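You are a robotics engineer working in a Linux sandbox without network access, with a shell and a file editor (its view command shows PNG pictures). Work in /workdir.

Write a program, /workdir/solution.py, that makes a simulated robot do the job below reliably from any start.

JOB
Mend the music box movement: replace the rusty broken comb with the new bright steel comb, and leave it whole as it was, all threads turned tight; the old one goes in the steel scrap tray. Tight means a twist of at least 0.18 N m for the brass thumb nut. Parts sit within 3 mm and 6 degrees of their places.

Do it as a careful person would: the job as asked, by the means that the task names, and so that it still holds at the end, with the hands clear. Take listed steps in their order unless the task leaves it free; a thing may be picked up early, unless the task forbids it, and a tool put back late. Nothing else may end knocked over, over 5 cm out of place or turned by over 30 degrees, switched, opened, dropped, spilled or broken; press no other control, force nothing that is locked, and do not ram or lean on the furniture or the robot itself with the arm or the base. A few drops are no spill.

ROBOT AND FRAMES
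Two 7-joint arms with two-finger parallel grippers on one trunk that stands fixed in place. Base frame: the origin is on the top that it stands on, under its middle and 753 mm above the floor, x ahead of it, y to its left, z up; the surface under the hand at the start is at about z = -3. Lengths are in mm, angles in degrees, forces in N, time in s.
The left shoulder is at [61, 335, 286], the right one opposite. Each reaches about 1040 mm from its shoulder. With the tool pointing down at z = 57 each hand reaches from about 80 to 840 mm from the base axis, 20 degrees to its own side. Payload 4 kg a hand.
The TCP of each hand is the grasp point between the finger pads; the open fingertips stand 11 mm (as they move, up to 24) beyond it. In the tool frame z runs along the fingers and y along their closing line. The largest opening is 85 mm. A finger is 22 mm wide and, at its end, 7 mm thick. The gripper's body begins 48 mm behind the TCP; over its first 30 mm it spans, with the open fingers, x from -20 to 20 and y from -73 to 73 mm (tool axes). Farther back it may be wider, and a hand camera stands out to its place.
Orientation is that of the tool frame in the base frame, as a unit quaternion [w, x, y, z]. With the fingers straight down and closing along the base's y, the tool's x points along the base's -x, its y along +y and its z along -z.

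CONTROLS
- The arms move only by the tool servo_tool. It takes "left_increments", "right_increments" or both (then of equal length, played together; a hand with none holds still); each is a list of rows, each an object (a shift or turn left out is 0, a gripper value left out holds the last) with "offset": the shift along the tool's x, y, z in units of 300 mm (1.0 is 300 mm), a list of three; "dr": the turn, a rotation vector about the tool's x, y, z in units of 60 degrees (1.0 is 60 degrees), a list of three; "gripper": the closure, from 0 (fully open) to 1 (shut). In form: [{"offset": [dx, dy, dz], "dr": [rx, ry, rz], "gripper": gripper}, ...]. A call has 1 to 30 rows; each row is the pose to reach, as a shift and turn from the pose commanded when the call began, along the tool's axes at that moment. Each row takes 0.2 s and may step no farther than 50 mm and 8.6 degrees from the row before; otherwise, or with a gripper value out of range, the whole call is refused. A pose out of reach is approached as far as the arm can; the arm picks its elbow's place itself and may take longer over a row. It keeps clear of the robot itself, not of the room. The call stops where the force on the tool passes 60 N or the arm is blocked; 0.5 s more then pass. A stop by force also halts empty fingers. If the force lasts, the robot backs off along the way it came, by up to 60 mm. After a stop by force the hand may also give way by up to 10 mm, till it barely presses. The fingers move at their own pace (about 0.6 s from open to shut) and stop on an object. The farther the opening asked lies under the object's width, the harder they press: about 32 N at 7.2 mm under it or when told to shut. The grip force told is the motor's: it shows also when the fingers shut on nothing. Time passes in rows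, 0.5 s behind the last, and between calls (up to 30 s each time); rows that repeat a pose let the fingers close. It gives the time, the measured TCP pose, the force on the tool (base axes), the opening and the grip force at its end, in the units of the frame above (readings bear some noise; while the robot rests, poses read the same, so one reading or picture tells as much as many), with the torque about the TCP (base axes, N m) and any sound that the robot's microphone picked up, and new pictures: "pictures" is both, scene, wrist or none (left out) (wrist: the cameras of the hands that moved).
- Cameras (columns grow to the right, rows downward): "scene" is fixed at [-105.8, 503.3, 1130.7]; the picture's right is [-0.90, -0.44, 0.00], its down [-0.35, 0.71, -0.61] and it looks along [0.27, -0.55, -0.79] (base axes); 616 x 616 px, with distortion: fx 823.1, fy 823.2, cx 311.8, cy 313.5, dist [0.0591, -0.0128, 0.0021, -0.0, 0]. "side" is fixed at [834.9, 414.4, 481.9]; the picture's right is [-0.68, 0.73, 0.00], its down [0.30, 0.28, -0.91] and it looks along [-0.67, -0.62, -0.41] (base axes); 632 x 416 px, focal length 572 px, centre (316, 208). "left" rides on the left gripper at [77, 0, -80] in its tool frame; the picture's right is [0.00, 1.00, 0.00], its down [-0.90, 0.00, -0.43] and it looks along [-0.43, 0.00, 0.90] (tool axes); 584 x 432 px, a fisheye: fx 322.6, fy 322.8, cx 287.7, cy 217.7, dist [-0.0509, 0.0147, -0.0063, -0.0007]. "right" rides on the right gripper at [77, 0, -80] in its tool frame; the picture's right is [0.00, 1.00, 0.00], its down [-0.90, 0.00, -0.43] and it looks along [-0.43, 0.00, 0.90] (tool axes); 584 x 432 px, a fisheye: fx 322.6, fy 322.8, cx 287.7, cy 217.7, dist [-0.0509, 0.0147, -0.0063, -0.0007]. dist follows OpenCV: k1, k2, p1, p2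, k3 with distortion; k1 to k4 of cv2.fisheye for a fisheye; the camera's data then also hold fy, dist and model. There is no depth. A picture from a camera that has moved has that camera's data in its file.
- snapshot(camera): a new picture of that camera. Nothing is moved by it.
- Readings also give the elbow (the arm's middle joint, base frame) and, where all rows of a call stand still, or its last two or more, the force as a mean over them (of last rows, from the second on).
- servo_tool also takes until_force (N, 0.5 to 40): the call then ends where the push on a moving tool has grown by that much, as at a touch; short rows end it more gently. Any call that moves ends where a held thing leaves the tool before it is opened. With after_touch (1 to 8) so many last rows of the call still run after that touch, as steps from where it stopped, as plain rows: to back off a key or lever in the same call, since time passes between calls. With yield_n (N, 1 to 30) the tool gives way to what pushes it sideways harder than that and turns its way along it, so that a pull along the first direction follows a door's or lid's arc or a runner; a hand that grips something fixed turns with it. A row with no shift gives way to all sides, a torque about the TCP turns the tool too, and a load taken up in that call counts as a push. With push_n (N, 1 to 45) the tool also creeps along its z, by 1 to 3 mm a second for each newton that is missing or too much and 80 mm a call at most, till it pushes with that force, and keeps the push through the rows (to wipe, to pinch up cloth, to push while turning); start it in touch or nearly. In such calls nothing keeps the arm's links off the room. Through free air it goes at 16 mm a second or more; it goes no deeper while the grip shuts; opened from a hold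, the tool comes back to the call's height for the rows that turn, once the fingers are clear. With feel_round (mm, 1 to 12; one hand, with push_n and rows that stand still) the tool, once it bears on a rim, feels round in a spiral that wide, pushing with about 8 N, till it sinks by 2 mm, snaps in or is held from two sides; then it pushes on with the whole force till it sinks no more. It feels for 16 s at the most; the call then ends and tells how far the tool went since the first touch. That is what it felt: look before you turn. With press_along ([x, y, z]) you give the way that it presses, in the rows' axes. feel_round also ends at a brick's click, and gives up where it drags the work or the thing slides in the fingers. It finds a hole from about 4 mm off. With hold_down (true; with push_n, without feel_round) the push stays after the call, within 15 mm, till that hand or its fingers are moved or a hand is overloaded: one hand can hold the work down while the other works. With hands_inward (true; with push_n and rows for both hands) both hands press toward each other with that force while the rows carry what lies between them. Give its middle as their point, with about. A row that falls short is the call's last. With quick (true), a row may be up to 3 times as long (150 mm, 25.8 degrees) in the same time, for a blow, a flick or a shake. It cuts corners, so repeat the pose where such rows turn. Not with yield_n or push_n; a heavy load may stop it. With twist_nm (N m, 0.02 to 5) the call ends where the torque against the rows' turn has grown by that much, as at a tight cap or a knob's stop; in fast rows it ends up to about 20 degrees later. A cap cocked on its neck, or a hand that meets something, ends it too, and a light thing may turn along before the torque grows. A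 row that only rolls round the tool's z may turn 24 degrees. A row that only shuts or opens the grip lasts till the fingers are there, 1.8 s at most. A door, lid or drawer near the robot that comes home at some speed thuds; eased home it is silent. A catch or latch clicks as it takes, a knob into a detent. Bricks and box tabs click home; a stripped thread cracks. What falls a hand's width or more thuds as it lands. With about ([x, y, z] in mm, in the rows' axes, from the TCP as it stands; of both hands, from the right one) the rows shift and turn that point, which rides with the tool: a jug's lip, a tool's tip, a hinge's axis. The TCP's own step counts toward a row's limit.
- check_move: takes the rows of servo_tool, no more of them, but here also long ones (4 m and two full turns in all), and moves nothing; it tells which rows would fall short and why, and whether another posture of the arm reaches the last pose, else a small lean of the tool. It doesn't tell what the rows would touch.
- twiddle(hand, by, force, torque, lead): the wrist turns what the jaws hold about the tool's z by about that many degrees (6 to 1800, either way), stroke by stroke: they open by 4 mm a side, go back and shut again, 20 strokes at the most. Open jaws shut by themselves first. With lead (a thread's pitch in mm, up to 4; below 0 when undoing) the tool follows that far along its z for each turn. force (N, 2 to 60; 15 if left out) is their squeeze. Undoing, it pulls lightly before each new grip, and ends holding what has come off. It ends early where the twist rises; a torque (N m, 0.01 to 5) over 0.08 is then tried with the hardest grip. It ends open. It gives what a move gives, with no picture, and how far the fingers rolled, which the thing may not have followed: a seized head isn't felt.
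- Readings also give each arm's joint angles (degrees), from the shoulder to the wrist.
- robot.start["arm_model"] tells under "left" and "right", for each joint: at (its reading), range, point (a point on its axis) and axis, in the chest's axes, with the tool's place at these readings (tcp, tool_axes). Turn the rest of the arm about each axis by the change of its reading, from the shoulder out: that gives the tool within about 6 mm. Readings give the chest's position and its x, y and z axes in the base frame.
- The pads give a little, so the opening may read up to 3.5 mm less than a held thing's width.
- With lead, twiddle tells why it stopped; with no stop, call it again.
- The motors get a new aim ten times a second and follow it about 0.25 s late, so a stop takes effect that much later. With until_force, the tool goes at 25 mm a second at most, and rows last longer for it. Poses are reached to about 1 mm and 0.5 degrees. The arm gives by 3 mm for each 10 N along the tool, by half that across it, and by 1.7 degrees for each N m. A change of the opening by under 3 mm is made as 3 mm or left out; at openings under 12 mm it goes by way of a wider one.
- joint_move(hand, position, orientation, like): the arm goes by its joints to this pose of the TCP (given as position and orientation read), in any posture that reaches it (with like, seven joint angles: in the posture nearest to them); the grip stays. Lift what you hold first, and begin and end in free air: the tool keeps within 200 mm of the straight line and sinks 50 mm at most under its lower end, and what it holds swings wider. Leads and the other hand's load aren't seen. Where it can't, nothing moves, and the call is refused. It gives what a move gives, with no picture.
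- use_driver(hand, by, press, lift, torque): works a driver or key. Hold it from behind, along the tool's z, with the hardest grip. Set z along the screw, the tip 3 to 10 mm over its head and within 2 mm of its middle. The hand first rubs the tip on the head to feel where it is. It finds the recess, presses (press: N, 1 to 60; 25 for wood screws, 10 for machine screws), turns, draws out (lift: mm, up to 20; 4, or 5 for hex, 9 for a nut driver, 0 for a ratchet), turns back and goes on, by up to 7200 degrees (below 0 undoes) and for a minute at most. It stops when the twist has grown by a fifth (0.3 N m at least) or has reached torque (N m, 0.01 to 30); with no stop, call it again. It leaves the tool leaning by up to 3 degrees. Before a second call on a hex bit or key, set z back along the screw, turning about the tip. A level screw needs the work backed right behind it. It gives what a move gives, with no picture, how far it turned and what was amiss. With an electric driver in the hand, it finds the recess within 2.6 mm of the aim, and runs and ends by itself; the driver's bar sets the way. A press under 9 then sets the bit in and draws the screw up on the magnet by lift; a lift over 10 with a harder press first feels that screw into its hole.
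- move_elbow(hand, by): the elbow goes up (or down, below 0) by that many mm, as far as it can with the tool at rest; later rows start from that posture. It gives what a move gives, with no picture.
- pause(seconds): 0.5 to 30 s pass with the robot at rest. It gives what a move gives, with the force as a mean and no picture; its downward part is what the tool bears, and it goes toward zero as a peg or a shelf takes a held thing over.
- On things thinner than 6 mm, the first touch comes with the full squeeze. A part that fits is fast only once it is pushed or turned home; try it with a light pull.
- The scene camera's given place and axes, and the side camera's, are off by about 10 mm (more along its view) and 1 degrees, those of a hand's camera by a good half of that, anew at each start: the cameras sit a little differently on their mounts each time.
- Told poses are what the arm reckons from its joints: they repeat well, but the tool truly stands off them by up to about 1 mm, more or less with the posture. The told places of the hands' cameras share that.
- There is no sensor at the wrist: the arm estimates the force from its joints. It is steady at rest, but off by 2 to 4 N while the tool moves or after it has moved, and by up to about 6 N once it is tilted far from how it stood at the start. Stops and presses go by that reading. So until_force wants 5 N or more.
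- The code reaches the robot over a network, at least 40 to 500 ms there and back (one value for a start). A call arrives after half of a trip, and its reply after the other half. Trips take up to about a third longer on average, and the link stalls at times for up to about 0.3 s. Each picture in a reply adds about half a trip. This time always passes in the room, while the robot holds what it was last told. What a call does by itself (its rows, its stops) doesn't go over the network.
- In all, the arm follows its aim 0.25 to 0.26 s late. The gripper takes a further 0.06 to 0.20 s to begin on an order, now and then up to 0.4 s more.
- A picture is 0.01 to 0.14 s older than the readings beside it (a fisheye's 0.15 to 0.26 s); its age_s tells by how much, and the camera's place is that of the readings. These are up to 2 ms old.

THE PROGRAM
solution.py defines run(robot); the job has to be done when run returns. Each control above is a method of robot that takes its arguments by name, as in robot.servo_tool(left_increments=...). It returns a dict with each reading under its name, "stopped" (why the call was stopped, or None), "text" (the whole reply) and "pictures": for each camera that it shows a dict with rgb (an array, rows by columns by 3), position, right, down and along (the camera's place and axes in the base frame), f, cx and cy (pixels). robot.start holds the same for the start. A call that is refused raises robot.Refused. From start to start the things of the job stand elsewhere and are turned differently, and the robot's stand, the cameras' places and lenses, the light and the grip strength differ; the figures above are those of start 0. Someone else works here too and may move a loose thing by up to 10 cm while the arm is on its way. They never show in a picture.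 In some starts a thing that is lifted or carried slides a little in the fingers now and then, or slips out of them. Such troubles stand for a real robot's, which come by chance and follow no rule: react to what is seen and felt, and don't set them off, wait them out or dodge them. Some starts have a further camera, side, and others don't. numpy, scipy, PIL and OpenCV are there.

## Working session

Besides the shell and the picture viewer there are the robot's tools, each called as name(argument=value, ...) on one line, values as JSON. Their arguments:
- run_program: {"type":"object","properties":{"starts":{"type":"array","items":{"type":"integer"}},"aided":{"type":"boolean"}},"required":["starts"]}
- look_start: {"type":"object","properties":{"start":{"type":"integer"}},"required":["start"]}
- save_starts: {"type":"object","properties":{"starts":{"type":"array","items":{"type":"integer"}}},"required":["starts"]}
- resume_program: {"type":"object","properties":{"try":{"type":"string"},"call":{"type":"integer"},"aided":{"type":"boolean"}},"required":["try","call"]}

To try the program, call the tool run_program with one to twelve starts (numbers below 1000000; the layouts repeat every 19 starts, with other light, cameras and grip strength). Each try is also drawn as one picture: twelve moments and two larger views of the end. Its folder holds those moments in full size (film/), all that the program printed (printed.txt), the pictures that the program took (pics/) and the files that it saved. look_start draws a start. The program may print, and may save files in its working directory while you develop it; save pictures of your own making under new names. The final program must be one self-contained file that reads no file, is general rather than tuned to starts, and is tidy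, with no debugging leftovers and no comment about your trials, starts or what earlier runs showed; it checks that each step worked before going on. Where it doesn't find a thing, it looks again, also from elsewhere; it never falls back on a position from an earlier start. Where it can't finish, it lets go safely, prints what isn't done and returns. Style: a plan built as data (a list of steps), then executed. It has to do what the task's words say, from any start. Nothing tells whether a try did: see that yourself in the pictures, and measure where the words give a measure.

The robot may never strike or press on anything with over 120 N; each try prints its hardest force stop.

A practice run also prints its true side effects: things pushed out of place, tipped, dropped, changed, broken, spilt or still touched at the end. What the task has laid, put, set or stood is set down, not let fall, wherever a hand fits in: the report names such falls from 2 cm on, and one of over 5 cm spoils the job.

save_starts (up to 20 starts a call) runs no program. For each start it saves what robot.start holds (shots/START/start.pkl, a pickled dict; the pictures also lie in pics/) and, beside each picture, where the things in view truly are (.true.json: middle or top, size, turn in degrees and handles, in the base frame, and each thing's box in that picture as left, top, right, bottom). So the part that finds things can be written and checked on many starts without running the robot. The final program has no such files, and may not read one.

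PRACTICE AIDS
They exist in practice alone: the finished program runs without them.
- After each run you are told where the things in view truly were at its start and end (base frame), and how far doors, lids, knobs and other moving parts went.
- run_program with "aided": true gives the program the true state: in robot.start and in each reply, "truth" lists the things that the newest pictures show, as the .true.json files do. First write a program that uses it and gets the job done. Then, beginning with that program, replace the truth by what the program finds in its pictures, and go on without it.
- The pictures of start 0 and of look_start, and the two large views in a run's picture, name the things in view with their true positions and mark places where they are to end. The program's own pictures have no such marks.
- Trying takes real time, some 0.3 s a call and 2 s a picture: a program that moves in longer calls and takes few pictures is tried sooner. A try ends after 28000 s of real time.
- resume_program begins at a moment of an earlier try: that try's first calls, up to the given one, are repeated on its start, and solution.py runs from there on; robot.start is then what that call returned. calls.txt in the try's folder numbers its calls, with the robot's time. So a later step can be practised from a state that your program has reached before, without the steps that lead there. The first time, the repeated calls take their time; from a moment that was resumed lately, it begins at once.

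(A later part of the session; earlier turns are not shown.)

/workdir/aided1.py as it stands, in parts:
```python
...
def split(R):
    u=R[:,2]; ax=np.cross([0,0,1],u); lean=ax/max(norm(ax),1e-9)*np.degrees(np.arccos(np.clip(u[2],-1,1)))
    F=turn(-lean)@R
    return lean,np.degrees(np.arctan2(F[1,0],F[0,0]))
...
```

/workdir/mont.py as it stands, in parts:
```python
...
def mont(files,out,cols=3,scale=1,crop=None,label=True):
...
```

run_program(starts=[700017,700018,700019,700020,700021,700022,700023,700024,700025,700026,700027,700028])

```text
start 700017: the program ran to its end; ended at 737 s after 417 calls; force stops 0; side effects: none; picture: runs/029_start700017/film.png
truly, at the start (base frame, mm): music box movement middle [262.0, -36.0, 40.0], turned -100.0 degrees; bright steel comb middle [273.0, 111.0, 8.0], turned 93.0 degrees; black clamp bar middle [233.0, -30.0, 58.0], turned -100.0 degrees; brass thumb nut middle [233.0, -30.0, 70.0], turned -100.0 degrees; rusty broken comb middle [246.0, -33.0, 48.0], turned -100.0 degrees; steel scrap tray top [209.0, -219.0, 7.0], turned -100.0 degrees; yellow model bakery middle [626.0, -265.0, 64.0], turned 80.0 degrees; blue model chapel middle [607.0, -377.0, 76.0], turned 80.0 degrees; music box movement leaflet middle [468.0, -122.0, 127.0], turned -100.0 degrees; white plug middle [716.0, -324.0, 10.0], turned 80.0 degrees; black light hub middle [655.0, -106.0, 29.0], turned 80.0 degrees; white plug middle [746.0, -152.0, 10.0], turned 80.0 degrees; brown project board middle [759.0, -124.0, 14.0], turned 80.0 degrees; red model lodge middle [683.0, 54.0, 67.0], turned 80.0 degrees; white lead middle [805.0, -399.0, 6.0]; white lead middle [836.0, -227.0, 6.0]
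truly, at the end (base frame, mm): music box movement middle [262.0, -36.0, 40.0], turned -100.0 degrees; bright steel comb middle [247.0, -33.0, 48.0], turned -100.0 degrees; black clamp bar middle [233.0, -31.0, 58.0], turned -100.0 degrees; brass thumb nut middle [233.0, -30.0, 70.0], turned -155.0 degrees; rusty broken comb middle [210.0, -220.0, 12.0], turned 170.0 degrees; steel scrap tray top [209.0, -219.0, 7.0], turned -100.0 degrees
Setback: the bar slipped out of the fingers
The comb is replaced and the nut is tight.

start 700018: the program ran to its end; ended at 770 s after 375 calls; force stops 0; side effects: none; picture: runs/029_start700018/film.png
truly, at the start (base frame, mm): music box movement middle [261.0, -45.0, 35.0], turned -97.0 degrees; bright steel comb middle [191.0, 127.0, 4.0], turned 104.0 degrees; black clamp bar middle [231.0, -42.0, 54.0], turned -97.0 degrees; brass thumb nut middle [231.0, -42.0, 66.0], turned -97.0 degrees; rusty broken comb middle [245.0, -43.0, 44.0], turned -97.0 degrees; steel scrap tray top [219.0, -232.0, 2.0], turned -97.0 degrees; blue model chapel middle [618.0, -374.0, 72.0], turned 82.0 degrees; yellow model bakery middle [633.0, -262.0, 60.0], turned 82.0 degrees; music box movement leaflet middle [482.0, -87.0, 123.0], turned -97.0 degrees; red model lodge middle [677.0, 59.0, 63.0], turned 82.0 degrees; green model mill middle [692.0, 171.0, 65.0], turned 82.0 degrees; white plug middle [709.0, -432.0, 5.0], turned 82.0 degrees; white plug middle [725.0, -317.0, 5.0], turned 82.0 degrees; red project board middle [261.0, -45.0, -6.0], turned -97.0 degrees; black light hub middle [655.0, -101.0, 24.0], turned 82.0 degrees; steel scrap tray middle [219.0, -232.0, 7.0], turned -97.0 degrees
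truly, at the end (base frame, mm): music box movement middle [260.0, -44.0, 35.0], turned -97.0 degrees; bright steel comb middle [244.0, -42.0, 44.0], turned -97.0 degrees; black clamp bar middle [231.0, -40.0, 54.0], turned -97.0 degrees; brass thumb nut middle [231.0, -40.0, 66.0], turned -131.0 degrees; rusty broken comb middle [220.0, -232.0, 8.0], turned 174.0 degrees; steel scrap tray top [219.0, -231.0, 2.0], turned -97.0 degrees
The comb is replaced and the nut is tight.

start 700019: the program ran to its end; ended at 726 s after 411 calls; force stops 0; side effects: none; picture: runs/029_start700019/film.png
truly, at the start (base frame, mm): music box movement middle [284.0, -36.0, 41.0], turned -93.0 degrees; bright steel comb middle [255.0, 127.0, 9.0], turned -154.0 degrees; black clamp bar middle [254.0, -34.0, 59.0], turned -93.0 degrees; brass thumb nut middle [254.0, -34.0, 71.0], turned -93.0 degrees; rusty broken comb middle [267.0, -35.0, 49.0], turned -93.0 degrees; steel scrap tray top [253.0, -224.0, 8.0], turned -93.0 degrees; music box movement leaflet middle [502.0, -32.0, 128.0], turned -92.0 degrees; blue model chapel middle [667.0, -332.0, 77.0], turned 87.0 degrees; yellow model bakery middle [673.0, -220.0, 65.0], turned 87.0 degrees; red model lodge middle [691.0, 104.0, 68.0], turned 87.0 degrees; green model mill middle [697.0, 217.0, 70.0], turned 87.0 degrees; red project board middle [284.0, -36.0, 0.0], turned -93.0 degrees; steel scrap tray middle [253.0, -224.0, 13.0], turned -93.0 degrees; white plug middle [769.0, -267.0, 11.0], turned 87.0 degrees
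truly, at the end (base frame, mm): music box movement middle [280.0, -38.0, 41.0], turned -94.0 degrees; bright steel comb middle [264.0, -37.0, 49.0], turned -96.0 degrees; black clamp bar middle [251.0, -35.0, 59.0], turned -95.0 degrees; brass thumb nut middle [251.0, -35.0, 71.0], turned -144.0 degrees; rusty broken comb middle [252.0, -226.0, 13.0], turned 177.0 degrees; steel scrap tray top [253.0, -224.0, 8.0], turned -93.0 degrees
The comb is replaced and the nut is tight.

start 700020: the program ran to its end; ended at 805 s after 416 calls; force stops 0; side effects: none; picture: runs/029_start700020/film.png
truly, at the start (base frame, mm): music box movement middle [273.0, -13.0, 36.0], turned -95.0 degrees; bright steel comb middle [194.0, 235.0, 4.0], turned -15.0 degrees; black clamp bar middle [243.0, -10.0, 54.0], turned -95.0 degrees; brass thumb nut middle [243.0, -10.0, 66.0], turned -95.0 degrees; rusty broken comb middle [256.0, -11.0, 44.0], turned -95.0 degrees; steel scrap tray top [235.0, -200.0, 3.0], turned -95.0 degrees; music box movement leaflet middle [492.0, 24.0, 123.0], turned -94.0 degrees; yellow model bakery middle [655.0, -210.0, 60.0], turned 85.0 degrees; green model mill middle [695.0, 225.0, 65.0], turned 85.0 degrees; steel scrap tray middle [235.0, -200.0, 8.0], turned -95.0 degrees; blue model chapel middle [645.0, -323.0, 72.0], turned 85.0 degrees; red project board middle [273.0, -13.0, -5.0], turned -95.0 degrees
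truly, at the end (base frame, mm): music box movement middle [274.0, -12.0, 36.0], turned -98.0 degrees; bright steel comb middle [258.0, -9.0, 44.0], turned -97.0 degrees; black clamp bar middle [244.0, -8.0, 54.0], turned -97.0 degrees; brass thumb nut middle [244.0, -8.0, 66.0], turned -146.0 degrees; rusty broken comb middle [237.0, -200.0, 8.0], turned 175.0 degrees; steel scrap tray top [236.0, -200.0, 3.0], turned -95.0 degrees
Setback: the nut is not where it was
The comb is replaced and the nut is tight.

start 700021: the program ran to its end; ended at 776 s after 397 calls; force stops 0; side effects: none; picture: runs/029_start700021/film.png
truly, at the start (base frame, mm): music box movement middle [267.0, -51.0, 37.0], turned -100.0 degrees; bright steel comb middle [218.0, 176.0, 5.0], turned -34.0 degrees; black clamp bar middle [237.0, -46.0, 55.0], turned -100.0 degrees; brass thumb nut middle [237.0, -46.0, 67.0], turned -100.0 degrees; rusty broken comb middle [251.0, -48.0, 45.0], turned -100.0 degrees; steel scrap tray top [215.0, -235.0, 4.0], turned -100.0 degrees; music box movement leaflet middle [464.0, -167.0, 124.0], turned -99.0 degrees; yellow model bakery middle [632.0, -279.0, 61.0], turned 80.0 degrees; black light hub middle [660.0, -119.0, 26.0], turned 80.0 degrees; red model lodge middle [687.0, 41.0, 64.0], turned 80.0 degrees; steel scrap tray middle [215.0, -235.0, 9.0], turned -100.0 degrees; green model mill middle [707.0, 152.0, 66.0], turned 80.0 degrees; red project board middle [267.0, -51.0, -4.0], turned -100.0 degrees; brown project board middle [764.0, -137.0, 11.0], turned 80.0 degrees; white plug middle [762.0, -106.0, 7.0], turned 80.0 degrees
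truly, at the end (base frame, mm): music box movement middle [267.0, -50.0, 37.0], turned -101.0 degrees; bright steel comb middle [251.0, -47.0, 45.0], turned -101.0 degrees; black clamp bar middle [238.0, -45.0, 55.0], turned -101.0 degrees; brass thumb nut middle [238.0, -44.0, 67.0], turned -139.0 degrees; rusty broken comb middle [215.0, -235.0, 9.0], turned 171.0 degrees; steel scrap tray top [215.0, -235.0, 4.0], turned -100.0 degrees
Setback: the new comb has slid in the fingers
The comb is replaced and the nut is tight.

start 700022: the program ran to its end; ended at 974 s after 559 calls; force stops 0; side effects: none; picture: runs/029_start700022/film.png
truly, at the start (base frame, mm): music box movement middle [299.0, -1.0, 45.0], turned -91.0 degrees; bright steel comb middle [203.0, 188.0, 14.0], turned -19.0 degrees; black clamp bar middle [269.0, -1.0, 63.0], turned -91.0 degrees; brass thumb nut middle [269.0, -1.0, 75.0], turned -91.0 degrees; rusty broken comb middle [283.0, -1.0, 53.0], turned -91.0 degrees; steel scrap tray top [275.0, -191.0, 12.0], turned -91.0 degrees; music box movement leaflet middle [524.0, 13.0, 132.0], turned -91.0 degrees; steel scrap tray middle [275.0, -191.0, 17.0], turned -91.0 degrees; green model mill middle [704.0, 266.0, 74.0], turned 89.0 degrees; red model lodge middle [701.0, 153.0, 72.0], turned 89.0 degrees; red project board middle [299.0, -1.0, 4.0], turned -91.0 degrees; yellow model bakery middle [695.0, -171.0, 69.0], turned 89.0 degrees; blue model chapel middle [693.0, -284.0, 81.0], turned 89.0 degrees; black light hub middle [698.0, -9.0, 34.0], turned 89.0 degrees; white plug middle [800.0, 194.0, 15.0], turned 89.0 degrees
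truly, at the end (base frame, mm): music box movement middle [300.0, -2.0, 45.0], turned -92.0 degrees; bright steel comb middle [284.0, -2.0, 53.0], turned -92.0 degrees; black clamp bar middle [270.0, -1.0, 63.0], turned -91.0 degrees; brass thumb nut middle [270.0, -1.0, 75.0], turned -67.0 degrees; rusty broken comb middle [278.0, -192.0, 17.0], turned 180.0 degrees; steel scrap tray top [276.0, -191.0, 12.0], turned -91.0 degrees
Setback: the nut slipped out of the fingers
Setback: the nut does not get tight
Setback: the nut does not get tight
Setback: the nut does not get tight
The comb is replaced and the nut is tight.

start 700023: the program ran to its end; ended at 812 s after 393 calls; force stops 0; side effects: none; picture: runs/029_start700023/film.png
truly, at the start (base frame, mm): music box movement middle [240.0, 6.0, 45.0], turned -85.0 degrees; bright steel comb middle [164.0, 227.0, 13.0], turned 146.0 degrees; black clamp bar middle [211.0, 4.0, 63.0], turned -85.0 degrees; brass thumb nut middle [210.0, 4.0, 75.0], turned -85.0 degrees; rusty broken comb middle [224.0, 5.0, 53.0], turned -85.0 degrees; steel scrap tray top [236.0, -185.0, 12.0], turned -85.0 degrees; music box movement leaflet middle [458.0, 25.0, 132.0], turned -85.0 degrees; yellow model bakery middle [652.0, -122.0, 69.0], turned 95.0 degrees; blue model chapel middle [661.0, -234.0, 81.0], turned 95.0 degrees; steel scrap tray middle [236.0, -185.0, 17.0], turned -85.0 degrees; green model mill middle [615.0, 314.0, 74.0], turned 95.0 degrees; red model lodge middle [624.0, 201.0, 72.0], turned 95.0 degrees; black light hub middle [638.0, 40.0, 34.0], turned 95.0 degrees; red project board middle [240.0, 6.0, 4.0], turned -85.0 degrees; brown project board middle [743.0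, 49.0, 19.0], turned 95.0 degrees
truly, at the end (base frame, mm): music box movement middle [241.0, 5.0, 45.0], turned -86.0 degrees; bright steel comb middle [225.0, 4.0, 53.0], turned -86.0 degrees; black clamp bar middle [212.0, 3.0, 63.0], turned -86.0 degrees; brass thumb nut middle [211.0, 3.0, 75.0], turned -102.0 degrees; rusty broken comb middle [237.0, -186.0, 17.0], turned 5.0 degrees; steel scrap tray top [237.0, -185.0, 12.0], turned -85.0 degrees
The comb is replaced and the nut is tight.

start 700024: the program ran to its end; ended at 771 s after 458 calls; force stops 0; side effects: none; picture: runs/029_start700024/film.png
truly, at the start (base frame, mm): music box movement middle [218.0, -5.0, 39.0], turned -105.0 degrees; bright steel comb middle [151.0, 171.0, 5.0], turned -170.0 degrees; black clamp bar middle [189.0, 2.0, 57.0], turned -105.0 degrees; brass thumb nut middle [189.0, 2.0, 69.0], turned -105.0 degrees; rusty broken comb middle [202.0, -1.0, 48.0], turned -105.0 degrees; steel scrap tray top [150.0, -184.0, 6.0], turned -105.0 degrees; music box movement leaflet middle [430.0, -69.0, 127.0], turned -104.0 degrees; green model mill middle [673.0, 160.0, 69.0], turned 75.0 degrees; red model lodge middle [645.0, 51.0, 66.0], turned 75.0 degrees; black light hub middle [604.0, -106.0, 28.0], turned 75.0 degrees; white plug middle [750.0, 67.0, 9.0], turned 75.0 degrees; brown project board middle [706.0, -132.0, 13.0], turned 75.0 degrees; red project board middle [218.0, -5.0, -2.0], turned -105.0 degrees; steel scrap tray middle [150.0, -184.0, 11.0], turned -105.0 degrees; white lead middle [863.0, 98.0, 5.0]; white lead middle [775.0, -241.0, 5.0]
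truly, at the end (base frame, mm): music box movement middle [217.0, -7.0, 39.0], turned -105.0 degrees; bright steel comb middle [201.0, -3.0, 47.0], turned -106.0 degrees; black clamp bar middle [188.0, 1.0, 57.0], turned -105.0 degrees; brass thumb nut middle [188.0, 1.0, 69.0], turned -156.0 degrees; rusty broken comb middle [150.0, -185.0, 12.0], turned 165.0 degrees; steel scrap tray top [150.0, -184.0, 6.0], turned -105.0 degrees
Setback: the new comb slipped out of the fingers
Setback: the nut slipped out of the fingers
The comb is replaced and the nut is tight.

start 700025: the program ran to its end; ended at 868 s after 411 calls; force stops 0; side effects: none; picture: runs/029_start700025/film.png
truly, at the start (base frame, mm): music box movement middle [289.0, 10.0, 37.0], turned -85.0 degrees; bright steel comb middle [156.0, 179.0, 0.0], turned 66.0 degrees; black clamp bar middle [259.0, 7.0, 55.0], turned -85.0 degrees; brass thumb nut middle [259.0, 7.0, 67.0], turned -85.0 degrees; rusty broken comb middle [272.0, 8.0, 46.0], turned -85.0 degrees; steel scrap tray top [286.0, -181.0, 4.0], turned -85.0 degrees; green model mill middle [660.0, 321.0, 67.0], turned 95.0 degrees; red model lodge middle [671.0, 208.0, 64.0], turned 95.0 degrees; music box movement leaflet middle [512.0, 0.0, 125.0], turned -85.0 degrees; blue model chapel middle [711.0, -227.0, 74.0], turned 95.0 degrees; yellow model bakery middle [701.0, -114.0, 62.0], turned 95.0 degrees; steel scrap tray middle [286.0, -181.0, 9.0], turned -85.0 degrees; black light hub middle [686.0, 47.0, 26.0], turned 95.0 degrees; white plug middle [765.0, 260.0, 7.0], turned 95.0 degrees; white plug middle [770.0, 201.0, 7.0], turned 95.0 degrees; white plug middle [754.0, 375.0, 7.0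], turned 95.0 degrees
truly, at the end (base frame, mm): music box movement middle [291.0, 10.0, 37.0], turned -87.0 degrees; bright steel comb middle [275.0, 9.0, 45.0], turned -87.0 degrees; black clamp bar middle [261.0, 8.0, 55.0], turned -87.0 degrees; brass thumb nut middle [261.0, 8.0, 67.0], turned -92.0 degrees; rusty broken comb middle [287.0, -181.0, 10.0], turned -175.0 degrees; steel scrap tray top [287.0, -181.0, 4.0], turned -85.0 degrees
The comb is replaced and the nut is tight.

start 700026: the program ran to its end; ended at 2998 s after 1379 calls; force stops 0; side effects: none; picture: runs/029_start700026/film.png
truly, at the start (base frame, mm): music box movement middle [299.0, 17.0, 38.0], turned -86.0 degrees; bright steel comb middle [281.0, 180.0, 6.0], turned 165.0 degrees; black clamp bar middle [269.0, 15.0, 56.0], turned -86.0 degrees; brass thumb nut middle [269.0, 15.0, 68.0], turned -86.0 degrees; rusty broken comb middle [283.0, 16.0, 46.0], turned -86.0 degrees; steel scrap tray top [292.0, -174.0, 5.0], turned -86.0 degrees; music box movement leaflet middle [520.0, -3.0, 125.0], turned -88.0 degrees; steel scrap tray middle [292.0, -174.0, 10.0], turned -86.0 degrees; red project board middle [299.0, 17.0, -3.0], turned -86.0 degrees; red model lodge middle [686.0, 206.0, 65.0], turned 94.0 degrees; green model mill middle [678.0, 319.0, 67.0], turned 94.0 degrees; blue model chapel middle [715.0, -230.0, 74.0], turned 94.0 degrees; black light hub middle [697.0, 44.0, 27.0], turned 94.0 degrees
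truly, at the end (base frame, mm): music box movement middle [299.0, 18.0, 38.0], turned -86.0 degrees; bright steel comb middle [237.0, 227.0, 6.0], turned 156.0 degrees; black clamp bar middle [210.0, 253.0, 13.0], turned 8.0 degrees; brass thumb nut middle [315.0, 259.0, 8.0], turned -65.0 degrees; rusty broken comb middle [292.0, -173.0, 10.0], turned -175.0 degrees; steel scrap tray top [292.0, -174.0, 5.0], turned -86.0 degrees
Setback: the new comb is not to be seen
Setback: the new comb is not to be seen
Setback: the new comb is not to be seen
Setback: the new comb is not to be seen
Setback: the new comb is not to be seen
Setback: the new comb is not to be seen
Setback: the new comb is not to be seen
Setback: the new comb is not to be seen
Setback: the new comb is not to be seen
Setback: the new comb is not to be seen
Not done: fit the new comb; fit the clamp bar; put the thumb nut on; run the thumb nut down; tighten the thumb nut; leave the movement in its place; see that the thumb nut is down; see that the old comb is still in the tray

start 700027: the program ran to its end; ended at 706 s after 392 calls; force stops 0; side effects: none; picture: runs/029_start700027/film.png
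truly, at the start (base frame, mm): music box movement middle [293.0, 25.0, 38.0], turned -87.0 degrees; bright steel comb middle [192.0, 244.0, 7.0], turned 106.0 degrees; black clamp bar middle [263.0, 24.0, 57.0], turned -87.0 degrees; brass thumb nut middle [263.0, 24.0, 69.0], turned -87.0 degrees; rusty broken comb middle [276.0, 24.0, 47.0], turned -87.0 degrees; steel scrap tray top [283.0, -166.0, 5.0], turned -87.0 degrees; green model mill middle [681.0, 302.0, 68.0], turned 92.0 degrees; music box movement leaflet middle [509.0, 36.0, 126.0], turned -87.0 degrees; red model lodge middle [686.0, 189.0, 66.0], turned 92.0 degrees; steel scrap tray middle [283.0, -166.0, 10.0], turned -87.0 degrees; red project board middle [293.0, 25.0, -3.0], turned -87.0 degrees; black light hub middle [692.0, 27.0, 27.0], turned 92.0 degrees; white plug middle [782.0, 235.0, 8.0], turned 92.0 degrees
truly, at the end (base frame, mm): music box movement middle [294.0, 23.0, 38.0], turned -89.0 degrees; bright steel comb middle [277.0, 23.0, 47.0], turned -89.0 degrees; black clamp bar middle [264.0, 22.0, 57.0], turned -89.0 degrees; brass thumb nut middle [264.0, 23.0, 69.0], turned -131.0 degrees; rusty broken comb middle [283.0, -165.0, 11.0], turned -177.0 degrees; steel scrap tray top [283.0, -165.0, 5.0], turned -87.0 degrees
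The comb is replaced and the nut is tight.

start 700028: the program ran to its end; ended at 860 s after 457 calls; force stops 0; side effects: none; picture: runs/029_start700028/film.png
truly, at the start (base frame, mm): music box movement middle [232.0, -17.0, 42.0], turned -103.0 degrees; bright steel comb middle [271.0, 154.0, 11.0], turned -121.0 degrees; black clamp bar middle [203.0, -11.0, 60.0], turned -103.0 degrees; brass thumb nut middle [203.0, -11.0, 72.0], turned -103.0 degrees; rusty broken comb middle [216.0, -14.0, 51.0], turned -103.0 degrees; steel scrap tray top [170.0, -198.0, 9.0], turned -103.0 degrees; yellow model bakery middle [585.0, -264.0, 67.0], turned 77.0 degrees; blue model chapel middle [560.0, -374.0, 79.0], turned 77.0 degrees; music box movement leaflet middle [453.0, -57.0, 130.0], turned -103.0 degrees; white plug middle [671.0, -328.0, 12.0], turned 77.0 degrees; white plug middle [684.0, -270.0, 12.0], turned 77.0 degrees; white plug middle [645.0, -441.0, 12.0], turned 77.0 degrees; black light hub middle [621.0, -106.0, 31.0], turned 77.0 degrees; red model lodge middle [657.0, 52.0, 69.0], turned 77.0 degrees; green model mill middle [682.0, 162.0, 72.0], turned 77.0 degrees; white plug middle [710.0, -157.0, 12.0], turned 77.0 degrees
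truly, at the end (base frame, mm): music box movement middle [231.0, -17.0, 42.0], turned -105.0 degrees; bright steel comb middle [215.0, -13.0, 50.0], turned -106.0 degrees; black clamp bar middle [202.0, -9.0, 60.0], turned -106.0 degrees; brass thumb nut middle [202.0, -9.0, 72.0], turned -126.0 degrees; rusty broken comb middle [170.0, -197.0, 15.0], turned 167.0 degrees; steel scrap tray top [170.0, -198.0, 9.0], turned -103.0 degrees
Setback: the nut slipped out of the fingers
The comb is replaced and the nut is tight.
```

```bash
cd /workdir; cmp solution.py v/final.py; ls runs/029_start700026 runs/029_start700026/film; ls runs/029_start700026/pics | wc -l; ls runs/029_start700026/pics | sed -n 80,130p | tr '\n' ' '; sed -n 170,200p runs/029_start700026/calls.txt | cut -c1-160
```

```text
runs/029_start700026:
calls.txt
film
film.png
pics
printed.txt
solution.py

runs/029_start700026/film:
00_0s.png
01_83s.png
02_137s.png
03_292s.png
04_460s.png
05_709s.png
06_979s.png
07_1211s.png
08_1494s.png
09_2040s.png
10_2514s.png
11_2998s.png
1056
1041_right.png 1043_right.json 1043_right.png 1046_right.json 1046_right.png 1048_right.json 1048_right.png 1057_left.json 1057_left.png 1059_left.json 1059_left.png 1061_left.json 1061_left.png 1063_left.json 1063_left.png 1066_left.json 1066_left.png 1068_left.json 1068_left.png 1071_left.json 1071_left.png 1073_left.json 1073_left.png 1075_left.json 1075_left.png 1077_left.json 1077_left.png 1080_left.json 1080_left.png 1082_left.json 1082_left.png 108_right.json 108_right.png 1091_right.json 1091_right.png 1093_right.json 1093_right.png 1095_right.json 1095_right.png 1097_right.json 1097_right.png 1100_right.json 1100_right.png 1102_right.json 1102_right.png 1106_right.json 1106_right.png 1108_right.json 1108_right.png 1110_right.json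 1110_right.png 170 376.3 s servo_tool
171 376.6 s snapshot
172 382.0 s servo_tool
173 383.2 s servo_tool
174 383.5 s snapshot
175 386.8 s servo_tool
176 388.0 s servo_tool
177 390.1 s servo_tool
178 392.2 s servo_tool
179 392.5 s snapshot
180 395.1 s servo_tool
181 395.5 s snapshot
182 397.6 s servo_tool
183 402.0 s servo_tool
184 407.1 s joint_move
185 411.7 s servo_tool
186 417.4 s joint_move
187 419.8 s servo_tool
188 420.1 s snapshot
189 422.7 s servo_tool
190 423.0 s snapshot
191 425.5 s servo_tool
192 425.9 s snapshot
193 429.3 s servo_tool
194 429.6 s snapshot
195 436.1 s servo_tool
196 438.2 s servo_tool
197 438.5 s snapshot
198 442.3 s servo_tool
199 442.7 s snapshot
200 446.2 s servo_tool
```

View /workdir/runs/029_start700026/film.png

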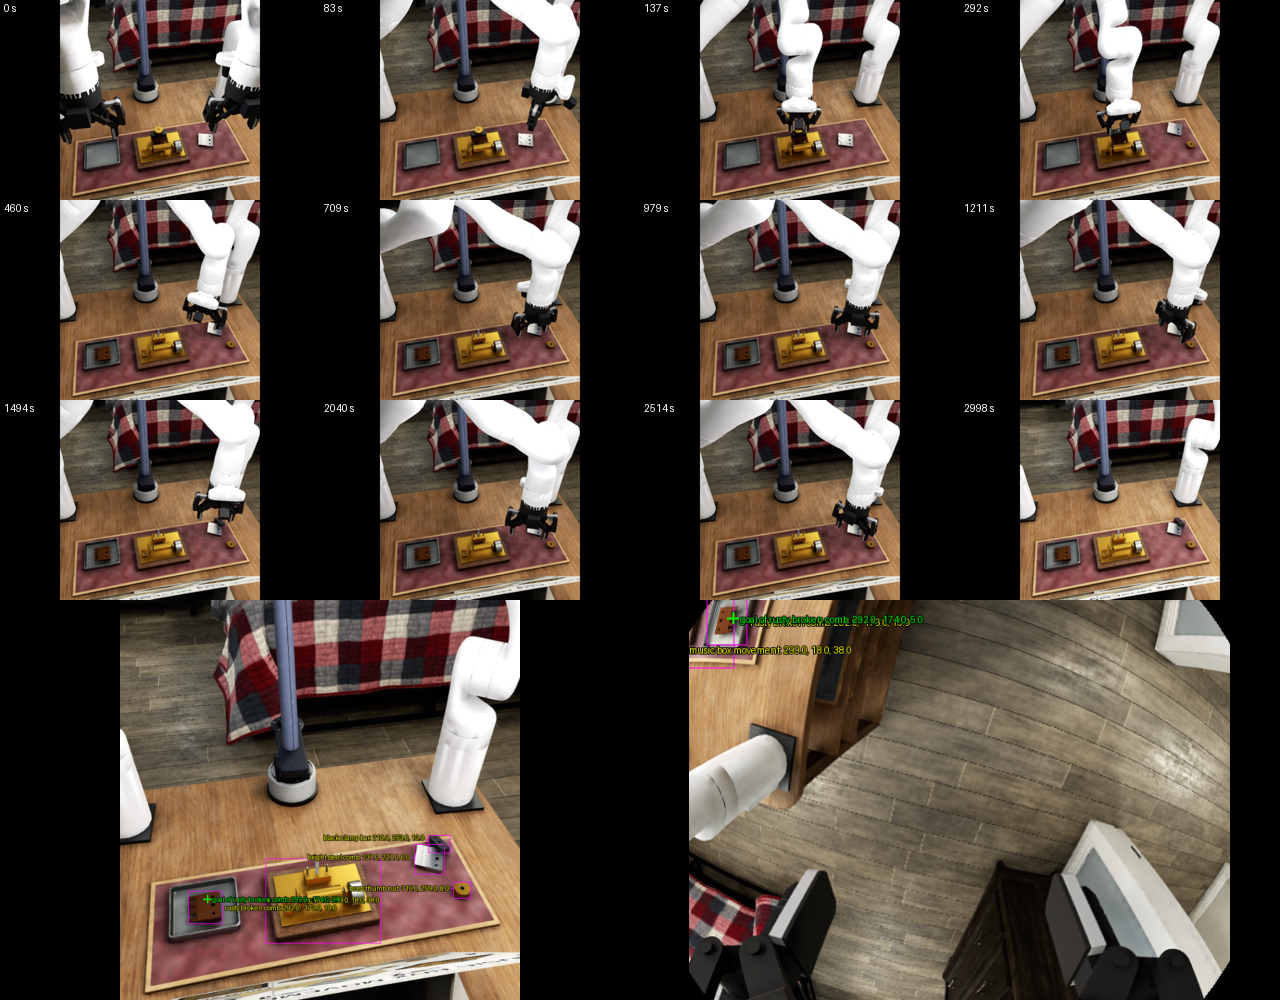

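```bash
cd /workdir && ls runs/029_start700026/pics | grep png | sort -n | awk -F_ '$1>=105 && $1<=225' | tr '\n' ' '; cat mont.py; python - <<'EOF'
import cv2,glob
from mont import mont
fs=sorted(glob.glob('runs/029_start700026/pics/*.png'),key=lambda f:int(f.split('/')[-1].split('_')[0]))
sel=[f for f in fs if 112<=int(f.split('/')[-1].split('_')[0])<=147]+[f for f in fs if 195<=int(f.split('/')[-1].split('_')[0])<=225][::3]
ims=[]
for f in sel[:16]:
    im=cv2.resize(cv2.imread(f),None,fx=.6,fy=.6); cv2.putText(im,f.split('/')[-1],(3,14),0,.45,(0,255,255)); ims.append(im)
mont(ims,'pics/m.png',cols=4)
EOF
```

```text
108_right.png 114_right.png 120_right.png 125_right.png 131_right.png 134_right.png 136_right.png 145_right.png 147_right.png 152_right.png 157_right.png 162_right.png 164_right.png 172_right.png 174_right.png 182_left.png 185_left.png 187_left.png 190_left.png 193_left.png 197_left.png 201_left.png 203_left.png 206_left.png 212_left.png 214_left.png 222_right.png 224_right.png import sys,cv2,numpy as np
def mont(files,out,cols=3,scale=1,crop=None,label=True):
    ims=[]
    for f in files:
        im=cv2.imread(f) if isinstance(f,str) else f
        if crop: im=im[crop[1]:crop[3],crop[0]:crop[2]]
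        im=cv2.resize(im,None,fx=scale,fy=scale,interpolation=cv2.INTER_CUBIC if scale>1 else cv2.INTER_AREA)
        if label and isinstance(f,str): cv2.putText(im,'/'.join(f.split('/')[-3:])[-32:],(3,14),0,0.45,(0,255,255),1)
        ims.append(im)
    h=max(i.shape[0] for i in ims);w=max(i.shape[1] for i in ims)
    rows=(len(ims)+cols-1)//cols
    M=np.zeros((rows*h,cols*w,3),np.uint8)
    for k,i in enumerate(ims): M[k//cols*h:k//cols*h+i.shape[0],k%cols*w:k%cols*w+i.shape[1]]=i
    cv2.imwrite(out,M)
if __name__=='__main__':
    mont(sys.argv[4:],sys.argv[1],int(sys.argv[2]),float(sys.argv[3]))
```

View /workdir/pics/m.png

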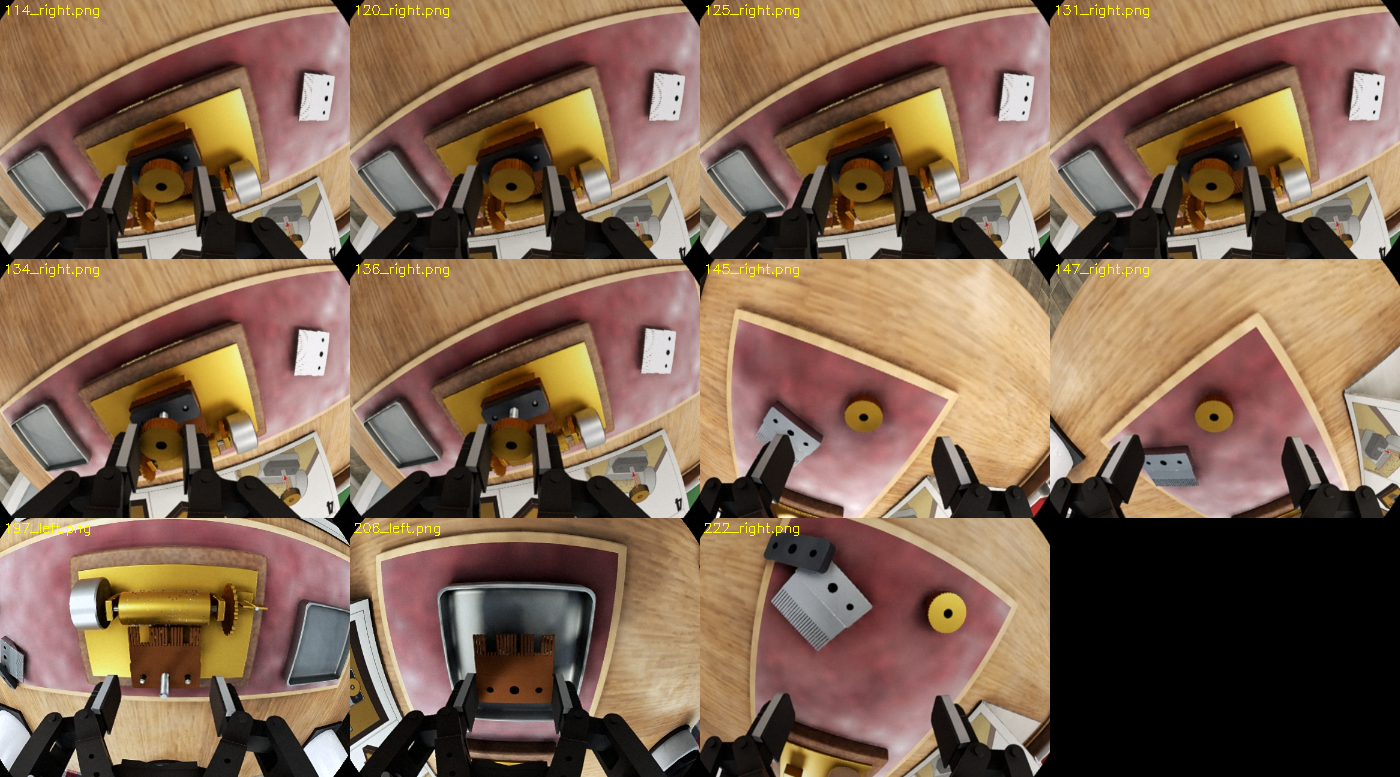

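```bash
cd /workdir && ls && wc -l src/*.py && cat src/e_bench.py
```

```text
aided1.py
base.py
build.py
dbg.py
dbg2.py
dbg3.py
dev.py
ed.py
ev.py
geo.py
lg.sh
mont.py
pics
res.py
runs
shots
show.py
solution.py
src
start0
t1.py
t10.py
t11.py
t12.py
t13.py
t14.py
t15.py
t16.py
t17.py
t18.py
t19.py
t2.py
t20.py
t21.py
t22.py
t23.py
t24.py
t25.py
t26.py
t27.py
t3.py
t4.py
t5.py
t6.py
t7.py
t8.py
t9.py
tab.py
tq.py
tr.py
v
x1.py
  163 src/a_geo.py
  152 src/b_shapes.py
  308 src/c_see.py
  137 src/d_arm.py
  233 src/e_bench.py
  529 src/f_job.py
 1522 total


# ---------------------------------------------------------------- the bench

CLEAR = 125                      # height of the TCP over the board at which the hand passes over everything
LEDGES = (-8, 0, 4, 20, 23, 51)  # heights of the table, the board, the tray, the base, the plate and the comb


class Bench:
    """What is known of the things on the bench, and the ways to find it out."""

    def __init__(self, robot):
        self.left, self.right = Arm(robot, "left"), Arm(robot, "right")
        self.arm = self.right       # the one that is over the bench
        self.movement, self.board, self.tray = make_movement(), make_board(), make_tray()
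        self.parts = {part.name: part for part in make_parts()}
        self.fixtures = []
        self.home = None            # where the movement stood at first
        self.adrift = False         # whether the movement or the tray has to be found anew
        self.variant = 0            # 0 to 2: after a setback things are looked at from other places

    @property
    def floor(self):
        return self.movement.pose[2, 3]

    def things(self, *but):
        parts = [part for part in self.parts.values() if not part.lost]
        return [thing for thing in (self.movement, self.board, self.tray, *parts, *self.fixtures)
                if thing.pose is not None and thing not in but]

    def room(self, points, *but):
        return min(thing.gap(points) for thing in self.things(*but))

    def on_stud(self, part):
        return (part is not self.arm.load and part.pose is not None and tilt_of(part.pose) < 20
                and apart(part.pose, self.movement.pose) < 4 and part.pose[2, 3] < self.floor + STUD_TOP)

    def lowest(self, tool, margin):
        """The tool let down from above till the hand or its load is within margin of something."""
        arm = self.arm
        points = hand_skin(round(arm.opening) if arm.load else WIDE_OPEN)
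        if arm.load:
            points = np.vstack([points, placed(arm.hold, arm.load.points)])
        tool = raised(tool, self.floor + CLEAR - tool[2, 3])
        for _ in range(10):
            tool = raised(tool, -max(self.room(placed(tool, points), arm.load) - margin, 0))
        return tool

    def over(self, tool):
        return raised(tool, max(self.floor + CLEAR - tool[2, 3], 0))

    def rise(self):
        """Draws the hand back along its fingers and up over everything, or else up and upright."""
        arm, back = self.arm, self.arm.aim @ pose((0, 0, -15))
        if arm.aim[2, 3] < self.floor + CLEAR - 3 and not arm.glide([back, self.over(back)], step=20):
            upright = tool_at(arm.aim[:3, 3] + (0, 10 * arm.sign, 0), yaw_of(arm.aim @ DOWN))
            arm.move(self.over(upright), step=20)

    def travel(self, target, opening=WIDE_OPEN):
        self.rise()
        self.arm.move(self.over(target), target, opening=opening)

    def park(self):
        *stops, waiting = self.arm.way_out()
        self.rise()
        if apart(self.arm.aim, waiting) > 50:
            self.arm.move(*stops)
        self.arm.unwind(waiting)

    def unwind(self):
        self.arm.unwind(self.movement.pose @ tool_at((30, 0, 220), 90 * self.arm.sign))

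    def use(self, arm):
        """Brings this arm over the bench in place of the other."""
        if arm is not self.arm:
            self.park()
            self.arm = arm
            arm.move(*arm.way_out()[1::-1], opening=WIDE_OPEN)
            self.unwind()
        if not arm.mount.known:
            self.calibrate([], FLAT)

    def use_arm_for(self, *places):
        """Changes arms if only the other one can point down on all these places."""
        def slack(arm):
            return min(300, *(apart(place, pose(arm.shoulder)) for place in places))

        self.use(max((self.arm, self.right, self.left), key=slack))

    def overview(self):
        x, y, z = ((270, 90, 290), (260, 10, 300), (250, -50, 280))[self.variant]
        self.arm.move(tool_at((x, y * self.arm.sign, z), 0, 12))
        return self.arm.look()

    def find_large(self, thing, view, floor, give=FLAT):
        """Finds the board, the movement or the tray in an overview."""
        others = [] if thing is self.movement or self.movement.pose is None else [self.movement]
        before = thing.pose
        sweep(thing, view, floor, self.board if thing is self.movement else None)
        fit(thing, [view], others, give, (6, 3, 2))
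        if likeness(thing, thing.pose, [view], others) < 0.45:
            thing.pose = before
            raise Setback(f"the {thing.name} is not to be seen")

    def calibrate(self, views, give):
        """Looks at the movement from three sides, and fits the camera's mount along with it."""
        arm, movement = self.arm, self.movement
        for place, yaw, pitch in (((30, 0, 125), 0, 25), ((0, 0, 120), 90, 0), ((0, 0, 120), 180, 0)):
            tool = movement.pose @ tool_at(place, yaw * arm.sign, pitch)
            arm.move(raised(tool, 15 * self.variant), opening=WIDE_OPEN)
            views.append(arm.look())
        ties = []
        for view in views:
            seeming = copy(movement)
            sweep(seeming, view, self.floor, self.board, yaw_of(movement.pose) + np.array((-3.5, 4)))
            fit(seeming, [view], [], UPRIGHT, (8, 4, 2))
            ties += view.match(seeming, [], 3)
        seeming = copy(movement)
        fit(seeming, views, [], give, (30, 10, 6, 3, 2), arm.mount, ties)
        arm.mount.known = likeness(seeming, seeming.pose, views, []) > 0.68
        if not arm.mount.known:
            arm.mount.pose = np.eye(4)
            raise Setback("the pictures of the movement do not agree")
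        with self.stack_following():
            movement.pose = seeming.pose

    @contextmanager
    def stack_following(self):
        """Keeps the parts on the stud with the movement while its pose is corrected."""
        stack = [(part, inv(self.movement.pose) @ part.pose) for part in self.parts.values() if self.on_stud(part)]
        yield
        for part, local in stack:
            part.pose = self.movement.pose @ local

    def track(self, thing, views):
        """Follows the movement or the tray, which may have slid or turned."""
        others, fits = self.things(thing), []
        for afresh in (False, True):
            seeming = copy(thing)
            if afresh:
                sweep(seeming, views[-1], self.floor)
            fit(seeming, views, others, FLAT, (8, 4, 2))
            fits.append((likeness(seeming, seeming.pose, views, others), seeming.pose))
            if fits[-1][0] > 0.76:
                break
        score, found = best_of(fits)
        self.adrift = score < 0.5 or apart(found, thing.pose) > 20
        if self.adrift:
            raise Setback(f"the {thing.name} is not where it was")
        with self.stack_following():
            thing.pose = found

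    def recognise(self, part, views, guesses=()):
        """How sure these pictures are of the part, less so where it might lie another way, and its pose."""
        others = self.things(part)
        holes = [hole for hole in find_holes(views, self.floor)
                 if self.room(hole, part, self.movement, self.board, self.tray) > 2]
        fits = fits_from(part, [*guesses, *poses_on_holes(part, np.reshape(holes, (-1, 3)))], views, others)
        if best_of(fits)[0] < 0.55 and len(views) > 2:
            on_edge = fits_from(part, poses_on_edge(part, views, self.floor + np.array(LEDGES)), views, others)
            fits += [(score, T) for score, T in on_edge if score > 0.6 and likeness(part, T, views) > 0.45]
        score, found = best_of(fits)
        if not fits:
            return score, found
        if min(tilt_of(found), 180 - tilt_of(found)) < (30 if part.round else 7):
            lean = lean_of(found)
            level = swung(found, unit(lean) * 180 * round(norm(lean) / 180) - lean)
            level = pose((found - level)[:3, 2] * part.height * (tilt_of(found) < 90)) @ level
            flat_score, flat = best_of(fits_from(part, [level], views, others, UPRIGHT))
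            if flat is not None and flat_score > score - 0.05:
                found = flat
        rival = best_of([(other, T) for other, T in fits if not part.alike(T, found)])[0]
        return min(score, 0.46 + 3 * (score - rival)), part.plainest(found)

    def stud_poses(self, part):
        """The poses that the part may have after falling back over the stud."""
        yaws = (0,) if part.round else range(-90, 90, 6)
        return [self.movement.pose @ pose((0, 0, z), (0, 0, yaw))
                for z in range(part.seat, STUD_TOP, 2) for yaw in yaws]

    def vantages(self, place):
        """Poses to look down from on a place, over it, or beside it where the room is tight."""
        turns = np.array((30, -30, -80, -125, 80, 125)) * (1, -0.8, 0.6)[self.variant]

        def free(stand):
            tools = [self.arm.above(stand, turn) for turn in turns]
            return [tool for tool in tools if self.room(placed(self.over(tool), hand_skin(WIDE_OPEN))) > 20]

        best = []
        for away in (0, 25, 50, 75):
            stands = [pose(way) @ place for way in disc(away + 0.1, (0, 0), sides=8).corners]
            best = max(best, *map(free, stands), key=len)
            if len(best) > 3:
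                break
        height = max([self.floor + 60, *(self.lowest(tool, 25)[2, 3] for tool in best)])
        return [raised(tool, height - tool[2, 3]) for tool in best]

    def look_for(self, part, place):
        """Looks down on a place from more and more sides till the part shows clearly."""
        self.use_arm_for(place)
        arm, views, vantages = self.arm, [], self.vantages(place)
        for tool, enough in zip(vantages, np.linspace(0.68, 0.45, len(vantages))):
            with suppress(Setback):
                (arm.move if views and apart(arm.aim, tool) < 5 else self.travel)(tool)
            views.append(arm.look())
            if len(views) < 2:
                continue
            guesses = [] if part.lost else [part.pose]
            if apart(place, self.movement.pose) < 40:
                self.track(self.movement, views)
                guesses += self.stud_poses(part)
            score, found = self.recognise(part, views, guesses)
            if score > enough:
                return found
        return None

    def rounds(self):
        """Places from over which the whole board and its surroundings are seen."""
        return [self.board.pose @ pose((x, y, 0)) for x, y in
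                ((-50, 160), (-40, 250), (40, 140), (-70, 0), (40, -140), (-50, -160), (-40, -250))]

    def locate(self, part):
        """Finds the part where it was last seen, or else anywhere on the bench."""
        for place in [part.pose, *sorted(self.rounds(), key=lambda place: apart(place, part.pose))]:
            found = self.look_for(part, place)
            if found is not None and apart(found, place) > 35:
                part.pose, part.lost = found, False
                found = self.look_for(part, found)
            part.lost = found is None
            if not part.lost:
                part.pose = found
                return
        raise Setback(f"the {part.name} is not to be seen")
```

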